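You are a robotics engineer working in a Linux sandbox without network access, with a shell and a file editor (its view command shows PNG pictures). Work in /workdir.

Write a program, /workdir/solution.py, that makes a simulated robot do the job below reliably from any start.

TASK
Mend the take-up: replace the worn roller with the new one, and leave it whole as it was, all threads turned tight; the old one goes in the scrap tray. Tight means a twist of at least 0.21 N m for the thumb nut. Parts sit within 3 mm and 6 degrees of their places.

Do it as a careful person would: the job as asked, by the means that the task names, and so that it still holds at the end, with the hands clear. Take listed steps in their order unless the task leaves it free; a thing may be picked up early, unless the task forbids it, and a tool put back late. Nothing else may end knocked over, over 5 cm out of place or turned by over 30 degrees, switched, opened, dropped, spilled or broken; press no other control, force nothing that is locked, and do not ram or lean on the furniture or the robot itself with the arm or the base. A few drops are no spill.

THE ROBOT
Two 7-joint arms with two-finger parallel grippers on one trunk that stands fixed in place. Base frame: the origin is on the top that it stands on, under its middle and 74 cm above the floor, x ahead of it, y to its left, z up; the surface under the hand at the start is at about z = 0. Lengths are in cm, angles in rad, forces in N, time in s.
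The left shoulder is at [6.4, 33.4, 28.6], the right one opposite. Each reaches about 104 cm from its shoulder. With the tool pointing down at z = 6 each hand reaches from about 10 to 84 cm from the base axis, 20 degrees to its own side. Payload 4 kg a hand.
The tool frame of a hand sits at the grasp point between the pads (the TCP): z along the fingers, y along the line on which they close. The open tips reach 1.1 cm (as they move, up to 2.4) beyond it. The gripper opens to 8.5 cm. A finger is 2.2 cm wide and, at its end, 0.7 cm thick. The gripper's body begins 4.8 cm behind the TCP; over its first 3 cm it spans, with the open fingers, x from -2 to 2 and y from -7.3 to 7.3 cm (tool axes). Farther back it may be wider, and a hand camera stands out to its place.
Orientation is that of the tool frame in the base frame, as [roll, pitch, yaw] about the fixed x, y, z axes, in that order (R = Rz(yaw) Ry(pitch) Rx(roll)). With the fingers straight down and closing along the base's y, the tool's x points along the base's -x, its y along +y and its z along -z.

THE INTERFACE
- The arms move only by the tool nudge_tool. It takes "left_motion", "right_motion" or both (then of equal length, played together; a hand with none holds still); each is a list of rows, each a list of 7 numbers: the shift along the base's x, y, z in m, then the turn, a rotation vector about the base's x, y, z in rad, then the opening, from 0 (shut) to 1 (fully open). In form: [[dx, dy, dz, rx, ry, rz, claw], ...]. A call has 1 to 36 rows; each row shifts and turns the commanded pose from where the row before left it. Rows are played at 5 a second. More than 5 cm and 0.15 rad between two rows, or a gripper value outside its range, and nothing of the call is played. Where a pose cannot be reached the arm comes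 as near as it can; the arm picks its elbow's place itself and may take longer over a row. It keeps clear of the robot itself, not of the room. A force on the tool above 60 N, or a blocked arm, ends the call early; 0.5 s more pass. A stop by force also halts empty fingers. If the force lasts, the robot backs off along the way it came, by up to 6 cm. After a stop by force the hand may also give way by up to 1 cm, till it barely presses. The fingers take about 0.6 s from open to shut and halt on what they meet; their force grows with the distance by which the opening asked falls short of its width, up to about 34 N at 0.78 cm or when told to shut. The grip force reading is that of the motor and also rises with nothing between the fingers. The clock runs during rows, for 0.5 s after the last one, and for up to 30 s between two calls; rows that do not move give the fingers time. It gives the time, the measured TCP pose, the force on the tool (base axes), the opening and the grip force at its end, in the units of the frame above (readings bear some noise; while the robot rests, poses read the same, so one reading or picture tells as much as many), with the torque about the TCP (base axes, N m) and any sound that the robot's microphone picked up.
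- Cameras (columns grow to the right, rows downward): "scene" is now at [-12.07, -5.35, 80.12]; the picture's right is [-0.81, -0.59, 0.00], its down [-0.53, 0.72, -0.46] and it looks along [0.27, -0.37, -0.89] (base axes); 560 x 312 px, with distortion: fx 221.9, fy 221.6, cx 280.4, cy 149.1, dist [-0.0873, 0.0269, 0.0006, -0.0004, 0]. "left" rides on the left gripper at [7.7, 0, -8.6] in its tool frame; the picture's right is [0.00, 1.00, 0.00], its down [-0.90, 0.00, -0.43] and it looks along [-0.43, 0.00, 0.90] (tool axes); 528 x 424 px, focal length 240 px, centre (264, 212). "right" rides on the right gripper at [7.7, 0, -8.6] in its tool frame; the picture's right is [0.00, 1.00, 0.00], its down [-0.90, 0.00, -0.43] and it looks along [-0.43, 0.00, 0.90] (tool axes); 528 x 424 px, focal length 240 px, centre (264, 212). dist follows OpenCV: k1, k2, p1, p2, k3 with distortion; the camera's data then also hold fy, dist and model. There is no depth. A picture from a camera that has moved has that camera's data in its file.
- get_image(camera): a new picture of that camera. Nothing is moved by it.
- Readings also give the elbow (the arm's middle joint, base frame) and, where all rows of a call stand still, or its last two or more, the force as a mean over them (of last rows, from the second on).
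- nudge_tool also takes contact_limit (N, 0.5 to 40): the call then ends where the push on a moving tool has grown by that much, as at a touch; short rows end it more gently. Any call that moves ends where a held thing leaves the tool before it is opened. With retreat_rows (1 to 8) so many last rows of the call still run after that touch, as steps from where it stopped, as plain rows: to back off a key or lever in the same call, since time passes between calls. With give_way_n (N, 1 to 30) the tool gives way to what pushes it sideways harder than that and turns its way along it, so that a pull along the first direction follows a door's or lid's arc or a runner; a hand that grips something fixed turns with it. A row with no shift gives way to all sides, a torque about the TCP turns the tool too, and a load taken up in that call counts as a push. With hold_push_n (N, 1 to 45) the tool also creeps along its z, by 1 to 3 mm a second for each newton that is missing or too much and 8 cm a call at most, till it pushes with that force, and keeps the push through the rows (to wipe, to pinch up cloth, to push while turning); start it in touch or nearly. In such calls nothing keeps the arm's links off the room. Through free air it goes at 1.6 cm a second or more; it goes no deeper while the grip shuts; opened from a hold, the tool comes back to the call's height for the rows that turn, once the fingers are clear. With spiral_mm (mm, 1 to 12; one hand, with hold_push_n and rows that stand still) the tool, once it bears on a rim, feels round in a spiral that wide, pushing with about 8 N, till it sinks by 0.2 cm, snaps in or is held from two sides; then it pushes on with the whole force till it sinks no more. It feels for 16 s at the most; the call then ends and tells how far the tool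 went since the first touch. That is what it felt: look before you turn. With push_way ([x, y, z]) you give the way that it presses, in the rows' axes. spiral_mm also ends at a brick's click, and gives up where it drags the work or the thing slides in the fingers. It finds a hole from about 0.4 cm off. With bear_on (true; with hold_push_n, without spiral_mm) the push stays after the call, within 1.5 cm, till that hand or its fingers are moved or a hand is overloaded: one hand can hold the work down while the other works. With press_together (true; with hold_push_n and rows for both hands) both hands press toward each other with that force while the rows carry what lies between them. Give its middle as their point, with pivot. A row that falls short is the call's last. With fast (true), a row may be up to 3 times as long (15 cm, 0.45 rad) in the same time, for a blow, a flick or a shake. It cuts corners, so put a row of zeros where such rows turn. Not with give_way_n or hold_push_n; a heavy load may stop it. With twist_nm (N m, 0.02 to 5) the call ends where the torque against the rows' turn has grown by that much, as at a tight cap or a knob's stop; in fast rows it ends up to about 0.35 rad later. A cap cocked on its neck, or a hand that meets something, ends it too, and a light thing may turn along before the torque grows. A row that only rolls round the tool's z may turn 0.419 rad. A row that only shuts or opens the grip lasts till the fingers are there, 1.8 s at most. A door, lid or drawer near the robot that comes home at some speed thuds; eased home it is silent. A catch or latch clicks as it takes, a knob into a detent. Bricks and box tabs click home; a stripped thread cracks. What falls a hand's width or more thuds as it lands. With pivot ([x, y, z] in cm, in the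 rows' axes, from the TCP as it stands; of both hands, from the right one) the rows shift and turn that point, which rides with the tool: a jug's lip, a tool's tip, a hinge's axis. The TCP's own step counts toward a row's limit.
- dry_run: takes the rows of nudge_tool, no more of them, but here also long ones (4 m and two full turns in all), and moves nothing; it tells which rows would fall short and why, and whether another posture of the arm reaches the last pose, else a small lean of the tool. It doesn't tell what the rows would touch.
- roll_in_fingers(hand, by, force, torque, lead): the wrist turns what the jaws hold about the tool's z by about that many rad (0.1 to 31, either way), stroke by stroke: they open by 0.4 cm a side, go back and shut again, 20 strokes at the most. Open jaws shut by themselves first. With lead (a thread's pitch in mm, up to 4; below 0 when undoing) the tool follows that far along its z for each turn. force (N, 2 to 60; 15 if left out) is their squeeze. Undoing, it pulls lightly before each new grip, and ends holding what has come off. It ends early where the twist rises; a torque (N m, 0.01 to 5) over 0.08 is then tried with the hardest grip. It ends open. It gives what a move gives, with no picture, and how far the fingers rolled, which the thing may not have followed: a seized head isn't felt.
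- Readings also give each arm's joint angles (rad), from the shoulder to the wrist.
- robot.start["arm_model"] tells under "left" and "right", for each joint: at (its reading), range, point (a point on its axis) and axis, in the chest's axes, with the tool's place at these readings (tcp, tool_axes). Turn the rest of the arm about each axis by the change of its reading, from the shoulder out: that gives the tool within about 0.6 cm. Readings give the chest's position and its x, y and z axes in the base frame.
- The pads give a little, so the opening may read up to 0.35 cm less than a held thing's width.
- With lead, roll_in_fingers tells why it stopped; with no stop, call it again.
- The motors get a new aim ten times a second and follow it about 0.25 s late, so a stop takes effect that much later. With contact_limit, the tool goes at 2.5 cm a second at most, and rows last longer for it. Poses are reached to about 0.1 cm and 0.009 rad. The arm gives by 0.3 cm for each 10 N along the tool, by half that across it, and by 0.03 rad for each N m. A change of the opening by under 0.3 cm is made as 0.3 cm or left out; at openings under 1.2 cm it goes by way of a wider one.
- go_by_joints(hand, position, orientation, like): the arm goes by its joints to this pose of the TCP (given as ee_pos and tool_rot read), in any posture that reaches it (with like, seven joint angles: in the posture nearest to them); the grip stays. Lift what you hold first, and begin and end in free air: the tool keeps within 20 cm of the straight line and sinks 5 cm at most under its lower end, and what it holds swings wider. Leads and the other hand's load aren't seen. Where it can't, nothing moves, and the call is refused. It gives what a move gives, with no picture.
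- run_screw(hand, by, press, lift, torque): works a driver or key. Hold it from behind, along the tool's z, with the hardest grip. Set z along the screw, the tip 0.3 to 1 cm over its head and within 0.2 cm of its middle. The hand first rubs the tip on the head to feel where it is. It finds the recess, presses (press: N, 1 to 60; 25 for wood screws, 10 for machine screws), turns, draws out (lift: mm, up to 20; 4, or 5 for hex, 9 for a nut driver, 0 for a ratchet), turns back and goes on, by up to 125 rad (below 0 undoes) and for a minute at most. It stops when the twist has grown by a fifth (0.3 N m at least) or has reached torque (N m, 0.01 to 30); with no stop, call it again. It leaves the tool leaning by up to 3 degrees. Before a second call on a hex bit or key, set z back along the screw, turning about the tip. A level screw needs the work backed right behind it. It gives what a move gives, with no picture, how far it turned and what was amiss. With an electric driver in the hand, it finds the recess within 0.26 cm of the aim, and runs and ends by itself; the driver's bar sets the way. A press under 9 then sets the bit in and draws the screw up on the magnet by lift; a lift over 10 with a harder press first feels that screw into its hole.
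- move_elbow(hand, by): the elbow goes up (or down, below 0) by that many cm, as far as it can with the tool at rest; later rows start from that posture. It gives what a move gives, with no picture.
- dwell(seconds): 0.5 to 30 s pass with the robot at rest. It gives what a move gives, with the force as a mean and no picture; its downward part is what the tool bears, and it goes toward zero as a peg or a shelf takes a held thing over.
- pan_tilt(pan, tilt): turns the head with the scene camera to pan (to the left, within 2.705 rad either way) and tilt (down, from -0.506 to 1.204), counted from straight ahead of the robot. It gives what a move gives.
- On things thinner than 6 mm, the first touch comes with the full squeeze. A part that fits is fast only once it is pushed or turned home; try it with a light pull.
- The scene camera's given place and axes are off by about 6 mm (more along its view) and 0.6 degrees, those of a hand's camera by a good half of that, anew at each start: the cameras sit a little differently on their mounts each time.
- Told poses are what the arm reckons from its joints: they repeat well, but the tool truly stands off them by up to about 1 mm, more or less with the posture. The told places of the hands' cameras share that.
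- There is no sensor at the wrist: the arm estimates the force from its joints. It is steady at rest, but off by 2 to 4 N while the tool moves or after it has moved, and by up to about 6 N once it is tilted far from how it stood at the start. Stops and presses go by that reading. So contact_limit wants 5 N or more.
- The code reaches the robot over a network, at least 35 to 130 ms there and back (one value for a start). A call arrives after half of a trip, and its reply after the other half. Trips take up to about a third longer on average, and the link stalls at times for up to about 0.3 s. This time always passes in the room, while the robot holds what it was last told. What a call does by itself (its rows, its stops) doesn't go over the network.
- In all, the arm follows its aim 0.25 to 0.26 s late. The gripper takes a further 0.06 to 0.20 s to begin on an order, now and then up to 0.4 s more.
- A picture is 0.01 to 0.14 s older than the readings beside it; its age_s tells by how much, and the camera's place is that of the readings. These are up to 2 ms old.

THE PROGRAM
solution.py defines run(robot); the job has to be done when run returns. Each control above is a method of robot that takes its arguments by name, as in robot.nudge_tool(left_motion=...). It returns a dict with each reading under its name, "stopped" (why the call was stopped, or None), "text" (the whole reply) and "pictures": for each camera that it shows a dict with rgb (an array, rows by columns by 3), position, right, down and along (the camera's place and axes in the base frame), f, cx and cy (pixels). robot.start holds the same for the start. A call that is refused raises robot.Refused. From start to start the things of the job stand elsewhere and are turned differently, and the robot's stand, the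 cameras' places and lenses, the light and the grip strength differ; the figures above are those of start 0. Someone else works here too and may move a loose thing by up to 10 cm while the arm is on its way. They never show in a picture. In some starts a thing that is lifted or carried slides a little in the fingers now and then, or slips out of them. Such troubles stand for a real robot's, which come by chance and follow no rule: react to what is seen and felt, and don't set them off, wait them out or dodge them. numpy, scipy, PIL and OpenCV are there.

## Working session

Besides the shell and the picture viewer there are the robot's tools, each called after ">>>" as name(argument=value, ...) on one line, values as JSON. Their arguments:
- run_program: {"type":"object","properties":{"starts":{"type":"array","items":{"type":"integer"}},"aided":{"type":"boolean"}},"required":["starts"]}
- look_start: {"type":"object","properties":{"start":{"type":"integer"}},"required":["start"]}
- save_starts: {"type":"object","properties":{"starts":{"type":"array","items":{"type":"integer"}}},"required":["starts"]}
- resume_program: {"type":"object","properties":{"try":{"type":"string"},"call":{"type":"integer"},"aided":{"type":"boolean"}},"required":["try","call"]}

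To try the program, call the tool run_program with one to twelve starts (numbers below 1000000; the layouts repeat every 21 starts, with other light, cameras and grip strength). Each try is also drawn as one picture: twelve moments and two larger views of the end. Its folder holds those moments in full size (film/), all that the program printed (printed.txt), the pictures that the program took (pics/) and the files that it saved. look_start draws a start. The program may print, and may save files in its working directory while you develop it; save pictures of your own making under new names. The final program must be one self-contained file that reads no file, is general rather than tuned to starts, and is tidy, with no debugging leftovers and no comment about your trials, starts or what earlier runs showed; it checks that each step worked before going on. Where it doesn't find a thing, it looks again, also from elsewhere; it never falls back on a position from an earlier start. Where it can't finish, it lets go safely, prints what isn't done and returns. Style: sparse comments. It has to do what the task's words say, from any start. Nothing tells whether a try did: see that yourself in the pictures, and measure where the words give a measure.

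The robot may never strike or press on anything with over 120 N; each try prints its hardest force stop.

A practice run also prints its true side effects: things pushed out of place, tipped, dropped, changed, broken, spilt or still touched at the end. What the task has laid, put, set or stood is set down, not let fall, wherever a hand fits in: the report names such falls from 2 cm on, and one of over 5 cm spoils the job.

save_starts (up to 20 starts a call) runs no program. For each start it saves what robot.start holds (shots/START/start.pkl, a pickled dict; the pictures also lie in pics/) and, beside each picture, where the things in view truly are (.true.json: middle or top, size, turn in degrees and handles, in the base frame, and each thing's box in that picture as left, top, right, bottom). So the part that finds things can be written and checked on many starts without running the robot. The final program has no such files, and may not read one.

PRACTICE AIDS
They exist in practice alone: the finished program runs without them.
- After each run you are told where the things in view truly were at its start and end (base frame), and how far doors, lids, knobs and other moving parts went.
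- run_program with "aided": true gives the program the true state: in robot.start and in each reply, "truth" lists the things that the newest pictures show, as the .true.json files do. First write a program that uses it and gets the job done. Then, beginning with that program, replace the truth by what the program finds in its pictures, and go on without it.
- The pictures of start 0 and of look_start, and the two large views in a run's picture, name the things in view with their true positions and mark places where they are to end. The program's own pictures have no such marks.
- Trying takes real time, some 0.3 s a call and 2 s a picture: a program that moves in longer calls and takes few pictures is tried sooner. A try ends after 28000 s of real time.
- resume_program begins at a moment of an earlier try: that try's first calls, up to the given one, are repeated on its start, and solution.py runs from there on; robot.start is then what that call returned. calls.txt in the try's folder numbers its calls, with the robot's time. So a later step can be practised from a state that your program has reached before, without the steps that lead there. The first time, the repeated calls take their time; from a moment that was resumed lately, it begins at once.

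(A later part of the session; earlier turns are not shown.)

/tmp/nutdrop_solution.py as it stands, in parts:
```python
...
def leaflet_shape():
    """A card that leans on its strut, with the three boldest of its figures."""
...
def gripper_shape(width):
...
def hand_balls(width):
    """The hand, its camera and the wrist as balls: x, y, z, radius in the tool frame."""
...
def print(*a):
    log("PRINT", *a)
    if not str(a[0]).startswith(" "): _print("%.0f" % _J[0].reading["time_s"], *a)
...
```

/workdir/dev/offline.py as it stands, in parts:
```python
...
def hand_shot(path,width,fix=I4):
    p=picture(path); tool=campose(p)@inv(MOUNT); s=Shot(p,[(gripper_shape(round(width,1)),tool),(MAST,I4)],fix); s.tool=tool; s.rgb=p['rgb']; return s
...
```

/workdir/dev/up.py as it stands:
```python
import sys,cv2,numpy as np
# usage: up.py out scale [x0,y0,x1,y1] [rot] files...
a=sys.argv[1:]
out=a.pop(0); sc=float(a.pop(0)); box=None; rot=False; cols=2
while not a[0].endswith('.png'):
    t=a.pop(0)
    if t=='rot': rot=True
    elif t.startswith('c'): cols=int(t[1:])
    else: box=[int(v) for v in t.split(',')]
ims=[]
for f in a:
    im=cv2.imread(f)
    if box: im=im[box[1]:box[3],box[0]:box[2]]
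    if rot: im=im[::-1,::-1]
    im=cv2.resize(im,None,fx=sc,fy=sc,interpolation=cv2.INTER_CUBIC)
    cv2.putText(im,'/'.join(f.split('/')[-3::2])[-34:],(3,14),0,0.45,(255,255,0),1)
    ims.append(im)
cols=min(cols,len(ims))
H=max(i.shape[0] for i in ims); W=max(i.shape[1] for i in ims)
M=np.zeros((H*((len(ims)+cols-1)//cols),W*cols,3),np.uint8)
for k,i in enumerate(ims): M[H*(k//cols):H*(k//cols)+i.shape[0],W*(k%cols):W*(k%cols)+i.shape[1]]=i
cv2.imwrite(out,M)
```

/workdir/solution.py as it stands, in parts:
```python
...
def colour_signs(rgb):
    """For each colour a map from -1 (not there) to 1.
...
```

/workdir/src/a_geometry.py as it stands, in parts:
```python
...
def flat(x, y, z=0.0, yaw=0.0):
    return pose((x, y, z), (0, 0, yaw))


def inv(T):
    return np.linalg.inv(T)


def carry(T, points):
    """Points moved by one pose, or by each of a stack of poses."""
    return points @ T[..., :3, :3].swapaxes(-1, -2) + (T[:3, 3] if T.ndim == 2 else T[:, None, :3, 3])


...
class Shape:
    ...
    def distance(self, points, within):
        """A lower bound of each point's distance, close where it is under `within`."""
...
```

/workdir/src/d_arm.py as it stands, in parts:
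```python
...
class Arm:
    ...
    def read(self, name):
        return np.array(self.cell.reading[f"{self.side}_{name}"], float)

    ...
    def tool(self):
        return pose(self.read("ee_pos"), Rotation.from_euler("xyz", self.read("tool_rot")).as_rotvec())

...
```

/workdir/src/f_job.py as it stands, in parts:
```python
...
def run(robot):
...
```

>>> run_program(starts=[729,730,731,732,733,734,735,736,737,745,749,764])

```text
start 729: the program ran to its end; ended at 1133 s after 596 calls; force stops 0; side effects: none; picture: runs/064_start729/film.png
truly, at the start (base frame, cm): take-up frame middle [11.5, -18.8, 6.5], turned -49.0 degrees; new roller middle [20.9, -50.2, 2.1], turned -65.0 degrees; steel roller middle [11.5, -18.8, 7.9], turned -49.0 degrees; bridge bar middle [11.5, -18.8, 10.7], turned -49.0 degrees; thumb nut middle [6.6, -13.1, 12.4], turned -49.0 degrees; thumb nut middle [16.3, -24.5, 12.4], turned -49.0 degrees; worn roller middle [11.5, -18.8, 3.7], turned -49.0 degrees; scrap tray top [47.2, -39.0, 0.4], turned -45.0 degrees; take-up leaflet middle [51.1, -14.2, 13.3], turned -50.0 degrees; scrap tray middle [47.2, -39.0, 1.4], turned -45.0 degrees
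truly, at the end (base frame, cm): take-up frame middle [11.5, -18.8, 6.5], turned -49.0 degrees; new roller middle [11.5, -18.8, 3.7], turned -49.0 degrees; steel roller middle [11.4, -18.8, 7.9], turned -49.0 degrees; bridge bar middle [11.5, -18.8, 10.7], turned -49.0 degrees; thumb nut middle [6.6, -13.1, 12.4], turned -33.0 degrees; thumb nut middle [16.4, -24.5, 12.4], turned -46.0 degrees; worn roller middle [47.2, -38.8, 2.5], turned 135.0 degrees; scrap tray top [47.2, -39.0, 0.4], turned -45.0 degrees; take-up leaflet middle [51.1, -14.2, 13.3], turned -50.0 degrees
Trying again: the worn roller slipped out of the fingers.
The take-up is mended.

start 730: the program ran to its end; ended at 1038 s after 512 calls; force stops 0; side effects: none; picture: runs/064_start730/film.png
truly, at the start (base frame, cm): take-up frame middle [14.3, -21.4, 6.5], turned -46.0 degrees; new roller middle [30.3, -48.4, 2.1], turned -37.0 degrees; steel roller middle [14.3, -21.4, 7.9], turned -46.0 degrees; bridge bar middle [14.3, -21.4, 10.7], turned -46.0 degrees; thumb nut middle [9.1, -16.0, 12.4], turned -46.0 degrees; thumb nut middle [19.6, -26.7, 12.4], turned -46.0 degrees; scrap tray top [47.2, -39.0, 0.4], turned -45.0 degrees; take-up leaflet middle [34.7, -2.6, 13.3], turned -44.0 degrees; scrap tray middle [47.2, -39.0, 1.4], turned -45.0 degrees
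truly, at the end (base frame, cm): take-up frame middle [14.4, -21.3, 6.5], turned -46.0 degrees; new roller middle [14.3, -21.3, 3.7], turned -46.0 degrees; steel roller middle [14.4, -21.4, 7.9], turned -46.0 degrees; bridge bar middle [14.4, -21.4, 10.7], turned -46.0 degrees; thumb nut middle [9.2, -15.9, 12.4], turned -34.0 degrees; thumb nut middle [19.6, -26.7, 12.4], turned -64.0 degrees; worn roller middle [47.3, -39.1, 2.5], turned -45.0 degrees; scrap tray top [47.2, -39.0, 0.4], turned -45.0 degrees; take-up leaflet middle [35.2, -2.3, 13.3], turned -45.0 degrees
Trying again: the steel roller is not where it was.
The take-up is mended.

start 731: the program ran to its end; ended at 1107 s after 590 calls; force stops 0; side effects: none; picture: runs/064_start731/film.png
truly, at the start (base frame, cm): take-up frame middle [9.1, -16.8, 6.5], turned -48.0 degrees; new roller middle [20.0, -48.1, 2.1], turned -78.0 degrees; steel roller middle [9.1, -16.8, 7.9], turned -48.0 degrees; bridge bar middle [9.1, -16.8, 10.7], turned -48.0 degrees; thumb nut middle [4.1, -11.2, 12.4], turned -48.0 degrees; thumb nut middle [14.1, -22.4, 12.4], turned -48.0 degrees; scrap tray top [47.2, -39.0, 0.4], turned -45.0 degrees; take-up leaflet middle [47.4, -5.1, 13.3], turned -48.0 degrees; scrap tray middle [47.2, -39.0, 1.4], turned -45.0 degrees; metal zip coil middle [78.5, 29.0, 9.4], turned -135.0 degrees
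truly, at the end (base frame, cm): take-up frame middle [9.2, -16.8, 6.5], turned -48.0 degrees; new roller middle [9.2, -16.8, 3.7], turned -48.0 degrees; steel roller middle [9.1, -16.8, 7.9], turned -48.0 degrees; bridge bar middle [9.1, -16.9, 10.7], turned -48.0 degrees; thumb nut middle [4.1, -11.2, 12.4], turned 59.0 degrees; thumb nut middle [14.2, -22.4, 12.4], turned 102.0 degrees; worn roller middle [47.4, -39.1, 2.5], turned -45.0 degrees; scrap tray top [47.2, -39.0, 0.4], turned -45.0 degrees; take-up leaflet middle [47.4, -5.1, 13.3], turned -48.0 degrees; scrap tray middle [47.2, -39.0, 1.4], turned -45.0 degrees
The take-up is mended.

start 732: the program ran to its end; ended at 973 s after 478 calls; force stops 0; side effects: none; picture: runs/064_start732/film.png
truly, at the start (base frame, cm): take-up frame middle [13.0, -19.5, 6.5], turned -34.0 degrees; new roller middle [25.4, -37.5, 2.1], turned -24.0 degrees; steel roller middle [13.0, -19.5, 7.9], turned -34.0 degrees; bridge bar middle [13.0, -19.5, 10.7], turned -34.0 degrees; thumb nut middle [6.8, -15.3, 12.4], turned -34.0 degrees; thumb nut middle [19.3, -23.7, 12.4], turned -34.0 degrees; scrap tray top [47.2, -39.0, 0.4], turned -45.0 degrees; take-up leaflet middle [51.0, -12.1, 13.3], turned -50.0 degrees; scrap tray middle [47.2, -39.0, 1.4], turned -45.0 degrees
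truly, at the end (base frame, cm): take-up frame middle [13.0, -19.5, 6.5], turned -34.0 degrees; new roller middle [13.0, -19.5, 3.7], turned -34.0 degrees; steel roller middle [13.0, -19.4, 7.9], turned -34.0 degrees; bridge bar middle [13.0, -19.5, 10.7], turned -34.0 degrees; thumb nut middle [6.8, -15.3, 12.4], turned -15.0 degrees; thumb nut middle [19.3, -23.7, 12.4], turned -10.0 degrees; worn roller middle [47.2, -39.0, 2.5], turned -45.0 degrees; scrap tray top [47.2, -39.0, 0.4], turned -45.0 degrees; take-up leaflet middle [51.0, -12.1, 13.3], turned -50.0 degrees; scrap tray middle [47.2, -39.0, 1.4], turned -45.0 degrees
The take-up is mended.

start 733: the program ran to its end; ended at 1024 s after 518 calls; force stops 0; side effects: none; picture: runs/064_start733/film.png
truly, at the start (base frame, cm): take-up frame middle [14.5, 13.8, 6.5], turned -75.0 degrees; new roller middle [3.0, -13.9, 2.1], turned -78.0 degrees; steel roller middle [14.5, 13.8, 7.9], turned -75.0 degrees; bridge bar middle [14.5, 13.8, 10.7], turned -75.0 degrees; thumb nut middle [12.5, 21.1, 12.4], turned -75.0 degrees; thumb nut middle [16.4, 6.6, 12.4], turned -75.0 degrees; worn roller middle [14.5, 13.8, 3.7], turned -75.0 degrees; scrap tray top [25.8, -31.0, 0.4], turned -90.0 degrees; take-up leaflet middle [49.3, -1.0, 13.3], turned -87.0 degrees
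truly, at the end (base frame, cm): take-up frame middle [14.4, 13.8, 6.5], turned -75.0 degrees; new roller middle [14.4, 13.9, 3.7], turned -75.0 degrees; steel roller middle [14.5, 13.8, 7.9], turned -74.0 degrees; bridge bar middle [14.5, 13.8, 10.7], turned -75.0 degrees; thumb nut middle [12.5, 21.1, 12.4], turned 56.0 degrees; thumb nut middle [16.4, 6.6, 12.4], turned -58.0 degrees; worn roller middle [25.8, -31.0, 2.5], turned 90.0 degrees; scrap tray top [25.8, -31.0, 0.4], turned -90.0 degrees; take-up leaflet middle [49.3, -1.0, 13.3], turned -87.0 degrees
The take-up is mended.

start 734: the program ran to its end; ended at 1048 s after 533 calls; force stops 0; side effects: none; picture: runs/064_start734/film.png
truly, at the start (base frame, cm): take-up frame middle [12.8, -18.5, 6.5], turned -35.0 degrees; new roller middle [21.6, -40.7, 2.1], turned -54.0 degrees; steel roller middle [12.8, -18.5, 7.9], turned -35.0 degrees; bridge bar middle [12.8, -18.5, 10.7], turned -35.0 degrees; thumb nut middle [6.6, -14.2, 12.4], turned -35.0 degrees; thumb nut middle [19.0, -22.8, 12.4], turned -35.0 degrees; scrap tray top [47.2, -39.0, 0.4], turned -45.0 degrees; take-up leaflet middle [48.9, -7.2, 13.3], turned -46.0 degrees; scrap tray middle [47.2, -39.0, 1.4], turned -45.0 degrees
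truly, at the end (base frame, cm): take-up frame middle [12.8, -18.5, 6.5], turned -35.0 degrees; new roller middle [12.8, -18.6, 3.7], turned -35.0 degrees; steel roller middle [12.7, -18.5, 7.9], turned -35.0 degrees; bridge bar middle [12.8, -18.5, 10.7], turned -35.0 degrees; thumb nut middle [6.6, -14.2, 12.4], turned -18.0 degrees; thumb nut middle [18.9, -22.8, 12.4], turned 76.0 degrees; worn roller middle [47.2, -38.7, 2.5], turned -45.0 degrees; scrap tray top [47.2, -39.0, 0.4], turned -45.0 degrees; take-up leaflet middle [48.9, -7.2, 13.3], turned -46.0 degrees; scrap tray middle [47.2, -39.0, 1.4], turned -45.0 degrees
Trying again: it does not show how the new roller sits in the fingers.
Trying again: the bridge bar slipped out of the fingers.
The take-up is mended.

start 735: the program ran to its end; ended at 1126 s after 584 calls; force stops 0; side effects: none; picture: runs/064_start735/film.png
truly, at the start (base frame, cm): take-up frame middle [11.8, -16.6, 6.5], turned -62.0 degrees; new roller middle [35.6, -47.1, 2.1], turned -80.0 degrees; steel roller middle [11.8, -16.6, 7.9], turned -62.0 degrees; bridge bar middle [11.8, -16.6, 10.7], turned -62.0 degrees; thumb nut middle [8.3, -10.0, 12.4], turned -62.0 degrees; thumb nut middle [15.2, -23.3, 12.4], turned -62.0 degrees; worn roller middle [11.8, -16.6, 3.7], turned -62.0 degrees; scrap tray top [47.2, -39.0, 0.4], turned -45.0 degrees; take-up leaflet middle [46.7, -7.3, 13.3], turned -41.0 degrees; scrap tray middle [47.2, -39.0, 1.4], turned -45.0 degrees
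truly, at the end (base frame, cm): take-up frame middle [11.8, -16.7, 6.5], turned -63.0 degrees; new roller middle [11.8, -16.7, 3.7], turned -63.0 degrees; steel roller middle [11.8, -16.7, 7.9], turned -64.0 degrees; bridge bar middle [11.8, -16.7, 10.7], turned -63.0 degrees; thumb nut middle [8.4, -10.0, 12.4], turned 128.0 degrees; thumb nut middle [15.1, -23.4, 12.4], turned -31.0 degrees; worn roller middle [47.2, -39.0, 2.5], turned -45.0 degrees; scrap tray top [47.2, -39.0, 0.4], turned -45.0 degrees; take-up leaflet middle [46.7, -7.3, 13.3], turned -41.0 degrees; scrap tray middle [47.2, -39.0, 1.4], turned -45.0 degrees
The take-up is mended.

start 736: the program ran to its end; ended at 1088 s after 576 calls; force stops 0; side effects: none; picture: runs/064_start736/film.png
truly, at the start (base frame, cm): take-up frame middle [8.8, -15.3, 6.5], turned -60.0 degrees; new roller middle [32.7, -40.2, 2.1], turned -53.0 degrees; steel roller middle [8.8, -15.3, 7.9], turned -60.0 degrees; bridge bar middle [8.8, -15.3, 10.7], turned -60.0 degrees; thumb nut middle [5.1, -8.7, 12.4], turned -60.0 degrees; thumb nut middle [12.6, -21.8, 12.4], turned -60.0 degrees; worn roller middle [8.8, -15.3, 3.7], turned -60.0 degrees; scrap tray top [47.2, -39.0, 0.4], turned -45.0 degrees; take-up leaflet middle [36.6, -3.3, 13.3], turned -47.0 degrees; scrap tray middle [47.2, -39.0, 1.4], turned -45.0 degrees
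truly, at the end (base frame, cm): take-up frame middle [8.8, -15.3, 6.5], turned -62.0 degrees; new roller middle [8.8, -15.4, 3.7], turned -61.0 degrees; steel roller middle [8.8, -15.4, 7.9], turned -61.0 degrees; bridge bar middle [8.8, -15.4, 10.7], turned -61.0 degrees; thumb nut middle [5.2, -8.7, 12.4], turned -136.0 degrees; thumb nut middle [12.4, -21.9, 12.4], turned 68.0 degrees; worn roller middle [47.2, -39.0, 2.5], turned -45.0 degrees; scrap tray top [47.2, -39.0, 0.4], turned -45.0 degrees; take-up leaflet middle [36.6, -3.3, 13.3], turned -47.0 degrees; scrap tray middle [47.2, -39.0, 1.4], turned -45.0 degrees
Trying again: the new roller slipped out of the fingers.
The take-up is mended.

start 737: the program ran to its end; ended at 1120 s after 588 calls; force stops 0; side effects: none; picture: runs/064_start737/film.png
truly, at the start (base frame, cm): take-up frame middle [14.4, -8.2, 6.5], turned -74.0 degrees; new roller middle [2.3, -46.4, 2.1], turned -102.0 degrees; steel roller middle [14.4, -8.2, 7.9], turned -74.0 degrees; bridge bar middle [14.4, -8.2, 10.7], turned -74.0 degrees; thumb nut middle [12.3, -1.0, 12.4], turned -74.0 degrees; thumb nut middle [16.5, -15.4, 12.4], turned -74.0 degrees; worn roller middle [14.4, -8.2, 3.7], turned -74.0 degrees; scrap tray top [25.8, -51.0, 0.4], turned -90.0 degrees; take-up leaflet middle [49.6, -18.9, 13.3], turned -84.0 degrees; scrap tray middle [25.8, -51.0, 1.4], turned -90.0 degrees
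truly, at the end (base frame, cm): take-up frame middle [14.4, -8.2, 6.5], turned -73.0 degrees; new roller middle [14.5, -8.3, 3.7], turned -73.0 degrees; steel roller middle [14.4, -8.3, 7.9], turned -73.0 degrees; bridge bar middle [14.4, -8.2, 10.7], turned -74.0 degrees; thumb nut middle [12.2, -1.0, 12.4], turned 58.0 degrees; thumb nut middle [16.5, -15.4, 12.4], turned -141.0 degrees; worn roller middle [25.8, -50.9, 2.5], turned -90.0 degrees; scrap tray top [25.8, -51.0, 0.4], turned -90.0 degrees; scrap tray middle [25.8, -51.0, 1.4], turned -90.0 degrees
The take-up is mended.

start 745: the program ran to its end; ended at 1127 s after 598 calls; force stops 0; side effects: none; picture: runs/064_start745/film.png
truly, at the start (base frame, cm): take-up frame middle [14.4, -17.7, 6.5], turned -76.0 degrees; new roller middle [26.6, -34.4, 2.1], turned -7.0 degrees; steel roller middle [14.4, -17.7, 7.9], turned -76.0 degrees; bridge bar middle [14.4, -17.7, 10.7], turned -76.0 degrees; thumb nut middle [12.6, -10.4, 12.4], turned -76.0 degrees; thumb nut middle [16.3, -25.0, 12.4], turned -76.0 degrees; worn roller middle [14.4, -17.7, 3.7], turned -76.0 degrees; scrap tray top [47.2, -39.0, 0.4], turned -45.0 degrees; take-up leaflet middle [51.6, -14.7, 13.3], turned -40.0 degrees; scrap tray middle [47.2, -39.0, 1.4], turned -45.0 degrees
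truly, at the end (base frame, cm): take-up frame middle [14.4, -17.7, 6.5], turned -77.0 degrees; new roller middle [14.4, -17.7, 3.7], turned -77.0 degrees; steel roller middle [14.5, -17.7, 7.9], turned -77.0 degrees; bridge bar middle [14.4, -17.7, 10.7], turned -77.0 degrees; thumb nut middle [12.7, -10.4, 12.4], turned -153.0 degrees; thumb nut middle [16.1, -25.0, 12.4], turned -37.0 degrees; worn roller middle [47.2, -39.1, 2.5], turned -45.0 degrees; scrap tray top [47.2, -39.0, 0.4], turned -45.0 degrees; take-up leaflet middle [51.6, -14.7, 13.3], turned -40.0 degrees
Trying again: the worn roller is not where it was.
The take-up is mended.

start 749: the program ran to its end; ended at 1025 s after 505 calls; force stops 0; side effects: none; picture: runs/064_start749/film.png
truly, at the start (base frame, cm): take-up frame middle [11.6, -16.1, 6.5], turned -13.0 degrees; new roller middle [35.3, -47.3, 2.1], turned -24.0 degrees; steel roller middle [11.6, -16.1, 7.9], turned -13.0 degrees; bridge bar middle [11.6, -16.1, 10.7], turned -13.0 degrees; thumb nut middle [4.3, -14.4, 12.4], turned -13.0 degrees; thumb nut middle [18.9, -17.9, 12.4], turned -13.0 degrees; scrap tray top [47.2, -39.0, 0.4], turned -45.0 degrees; take-up leaflet middle [31.9, -6.3, 13.3], turned -45.0 degrees; scrap tray middle [47.2, -39.0, 1.4], turned -45.0 degrees
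truly, at the end (base frame, cm): take-up frame middle [11.6, -16.1, 6.5], turned -13.0 degrees; steel roller middle [11.5, -16.1, 7.9], turned -13.0 degrees; bridge bar middle [11.5, -16.1, 10.7], turned -14.0 degrees; thumb nut middle [4.3, -14.4, 12.4], turned -50.0 degrees; thumb nut middle [18.9, -17.8, 12.4], turned 97.0 degrees; worn roller middle [47.2, -39.1, 2.5], turned 135.0 degrees; scrap tray top [47.2, -39.0, 0.4], turned -45.0 degrees; take-up leaflet middle [31.9, -6.3, 13.3], turned -45.0 degrees; scrap tray middle [47.2, -39.0, 1.4], turned -45.0 degrees
The take-up is mended.

start 764: the program ran to its end; ended at 959 s after 485 calls; force stops 0; side effects: none; picture: runs/064_start764/film.png
truly, at the start (base frame, cm): take-up frame middle [14.5, 6.1, 6.5], turned -72.0 degrees; new roller middle [4.9, -13.9, 2.1], turned -109.0 degrees; steel roller middle [14.5, 6.1, 7.9], turned -72.0 degrees; bridge bar middle [14.5, 6.1, 10.7], turned -72.0 degrees; thumb nut middle [12.2, 13.2, 12.4], turned -72.0 degrees; thumb nut middle [16.8, -1.0, 12.4], turned -72.0 degrees; worn roller middle [14.5, 6.1, 3.7], turned -72.0 degrees; scrap tray top [25.8, -31.0, 0.4], turned -90.0 degrees; take-up leaflet middle [52.1, -0.7, 13.3], turned -89.0 degrees; scrap tray middle [25.8, -31.0, 1.4], turned -90.0 degrees
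truly, at the end (base frame, cm): take-up frame middle [14.6, 6.1, 6.5], turned -72.0 degrees; new roller middle [14.5, 6.2, 3.7], turned -71.0 degrees; steel roller middle [14.6, 6.1, 7.9], turned -72.0 degrees; bridge bar middle [14.6, 6.1, 10.7], turned -72.0 degrees; thumb nut middle [12.2, 13.2, 12.4], turned -61.0 degrees; thumb nut middle [16.9, -1.0, 12.4], turned 34.0 degrees; worn roller middle [25.8, -31.0, 2.5], turned -90.0 degrees; scrap tray top [25.8, -31.0, 0.4], turned -90.0 degrees; scrap tray middle [25.8, -31.0, 1.4], turned -90.0 degrees
The take-up is mended.
```

```bash
cd /workdir && python3 - <<'E'
import glob,os,subprocess
fs=[]
for s in (729,730,731,732,733,734,735,736,737,745,749,764):
    f=sorted(glob.glob(f'runs/064_start{s}/pics/*.png'),key=lambda p:int(os.path.basename(p).split('_')[0]))
    fs.append(f[-1])
subprocess.run(['python3','dev/up.py','/tmp/m.png','0.75','64,40,464,424','c4']+fs)
E
export OMP_NUM_THREADS=1; python3 - <<'E'
exec(open('/workdir/dev/offline.py').read())
f=sorted(glob.glob('/workdir/runs/064_start730/pics/*.png'),key=lambda p:int(os.path.basename(p).split('_')[0]))[3:]
t=[l.split()[1] for l in open('/workdir/runs/064_start730/calls.txt') if 'get_image' in l]
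sh=leaflet_shape(); T0=flat(34.7,-2.6,0,np.radians(-44))
for p,tt in zip(f,t):
    if 'scene' in p: continue
    s=hand_shot(p,5.5); b=gripper_shape(5.5)
    pts=carry(s.tool,hand_balls(6.0)[:,:3]); d=(sh.distance(carry(inv(T0),pts),10)-hand_balls(6.0)[:,3]).min()
    if d<3: print(tt,os.path.basename(p),s.tool[:3,3].round(1),'hand to leaflet %.1f'%d)
E
```

```text
201.8 103_left.png [ 26.1 -13.9   5.5] hand to leaflet 2.1
444.4 233_left.png [18.1 -3.9  6.3] hand to leaflet 1.0
468.4 251_right.png [18.1 -4.   6.9] hand to leaflet 1.3
520.2 284_right.png [18.1 -4.   6. ] hand to leaflet 0.9
543.4 301_left.png [18.  -3.8  7.4] hand to leaflet 1.5
```

View /tmp/m.png

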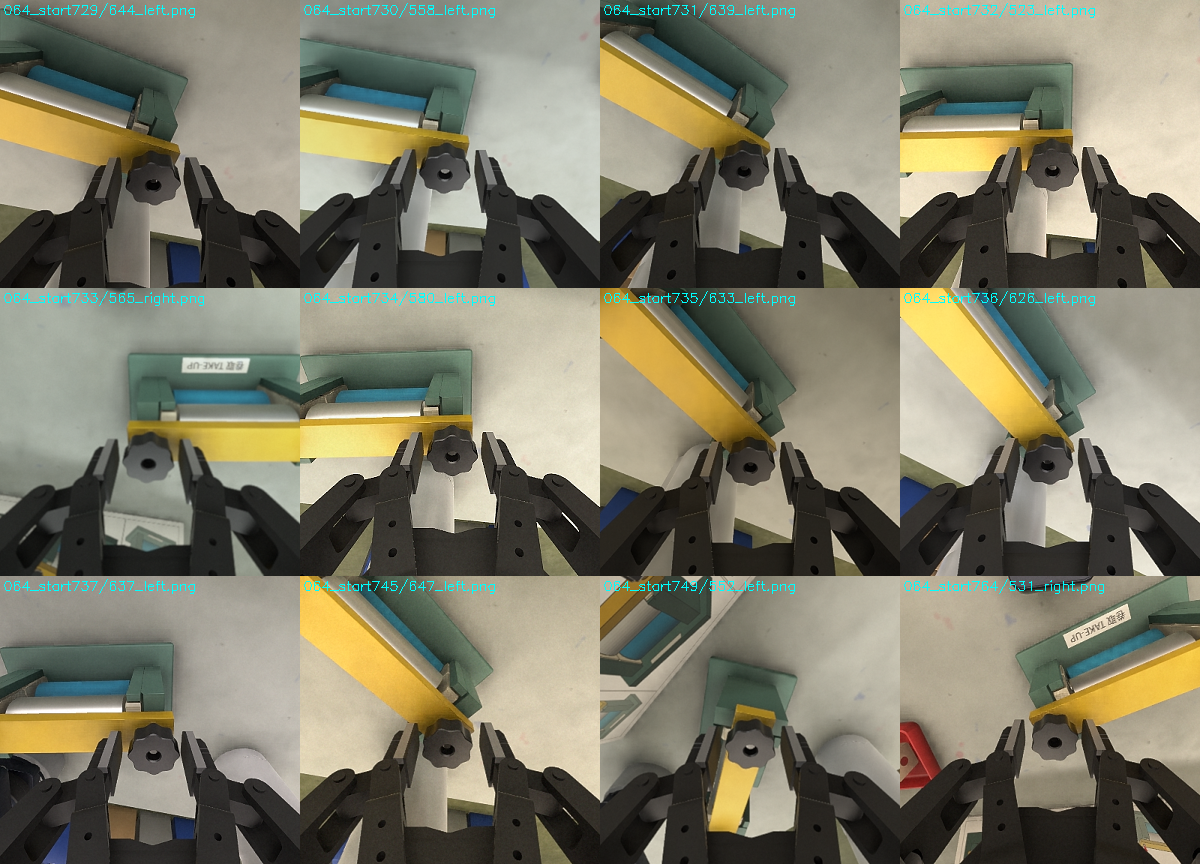

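View /workdir/runs/064_start730/film.png

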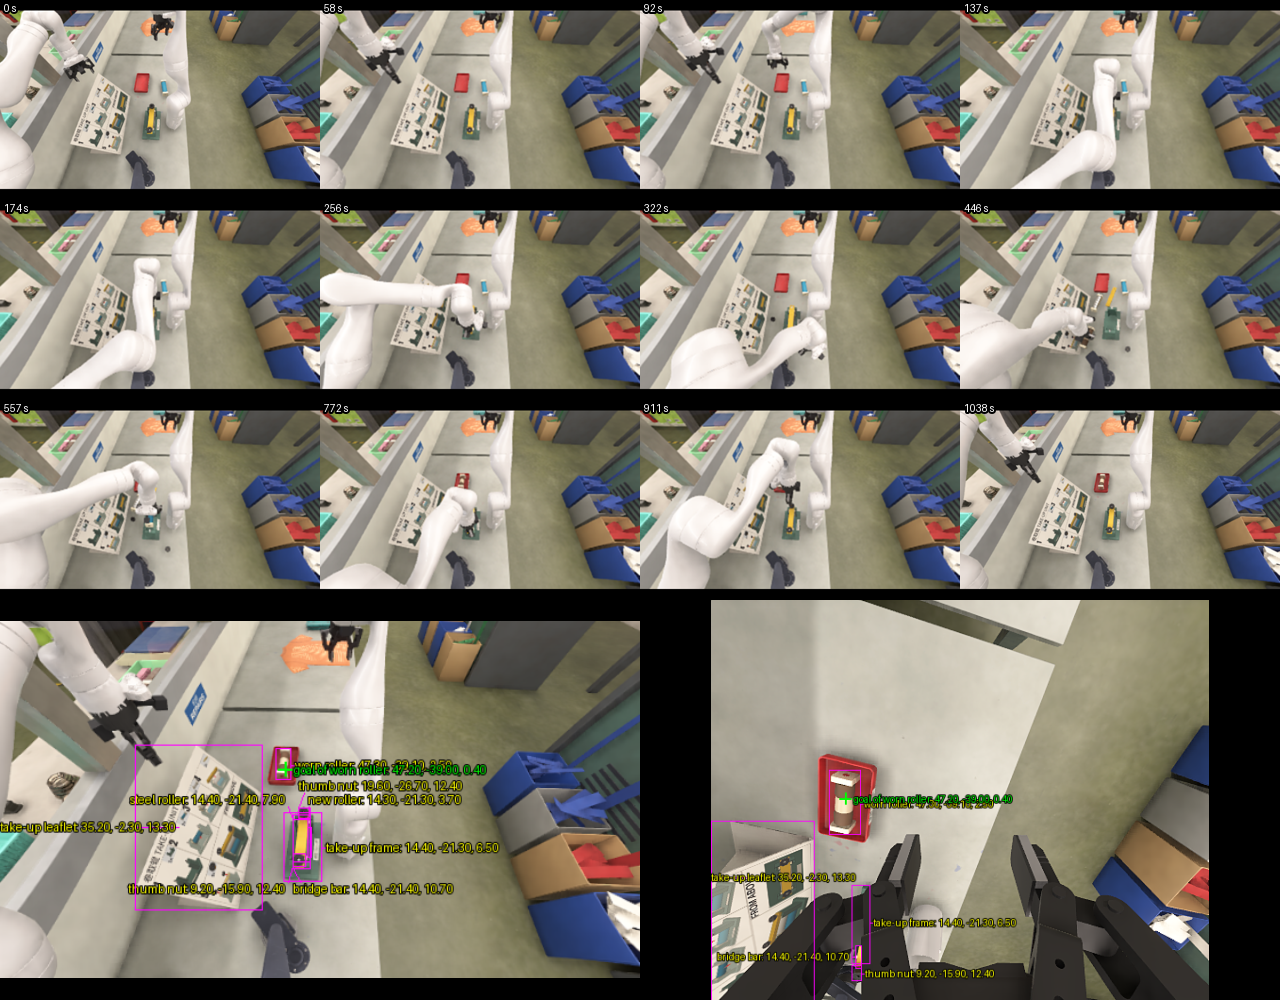

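```bash
cd /workdir && export OMP_NUM_THREADS=1 && python3 - <<'E'
import glob,os,subprocess,sys
sys.path.insert(0,'/workdir')
import numpy as np, solution as S
from PIL import Image
f=sorted(glob.glob('runs/064_start749/pics/*.png'),key=lambda p:int(os.path.basename(p).split('_')[0]))
blue=[(S.colour_signs(np.array(Image.open(p).convert('RGB')))['blue'][60:330,200:330]>0.5).sum() for p in f]
k=max(i for i,b in enumerate(blue) if b>2500)
subprocess.run(['python3','dev/up.py','/tmp/m.png','0.8','c3',f[k],f[k+1],f[k+4]])
E
cat runs/062_*/printed.txt runs/064_*/printed.txt | sed 's/the \(first\|second\) thumb nut\|the [a-z]* roller\|the bridge bar/X/' | sort | uniq -c; grep -l slipped runs/062_*/printed.txt runs/064_*/printed.txt | wc -l; md5sum solution.py runs/064_start764/solution.py; rm -rf __pycache__
```

```text
     24 The take-up is mended.
      4 Trying again: X is not where it was.
      2 Trying again: X sits badly in the fingers.
     14 Trying again: X slipped out of the fingers.
      2 Trying again: it does not show how X sits in the fingers.
      1 Trying again: the left arm cannot bring X to its place.
      1 Trying again: the right arm was stopped on its way.
9
a1a0fc4fbb182eaa752b2b99f4484d6a  solution.py
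a1a0fc4fbb182eaa752b2b99f4484d6a  runs/064_start764/solution.py
```

View /tmp/m.png

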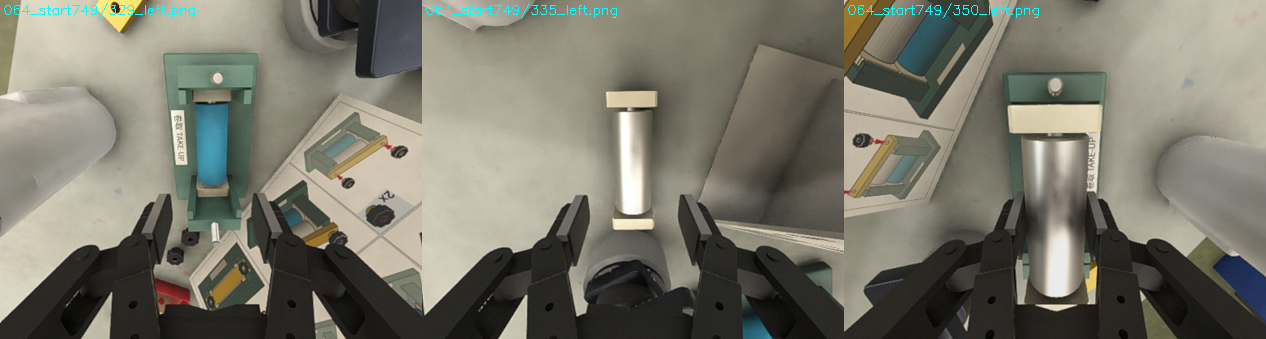

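```bash
cd /workdir && md5sum solution.py /tmp/final_062.py && python3 -c "import ast;ast.parse(open('solution.py').read());print('parses')" && wc -l solution.py && grep -nE "open\(|truth|pickle|imwrite|\.save\(|np\.load" solution.py || echo "no file access / truth use"
```

```text
a1a0fc4fbb182eaa752b2b99f4484d6a  solution.py
a1a0fc4fbb182eaa752b2b99f4484d6a  /tmp/final_062.py
parses
1917 solution.py
no file access / truth use
```

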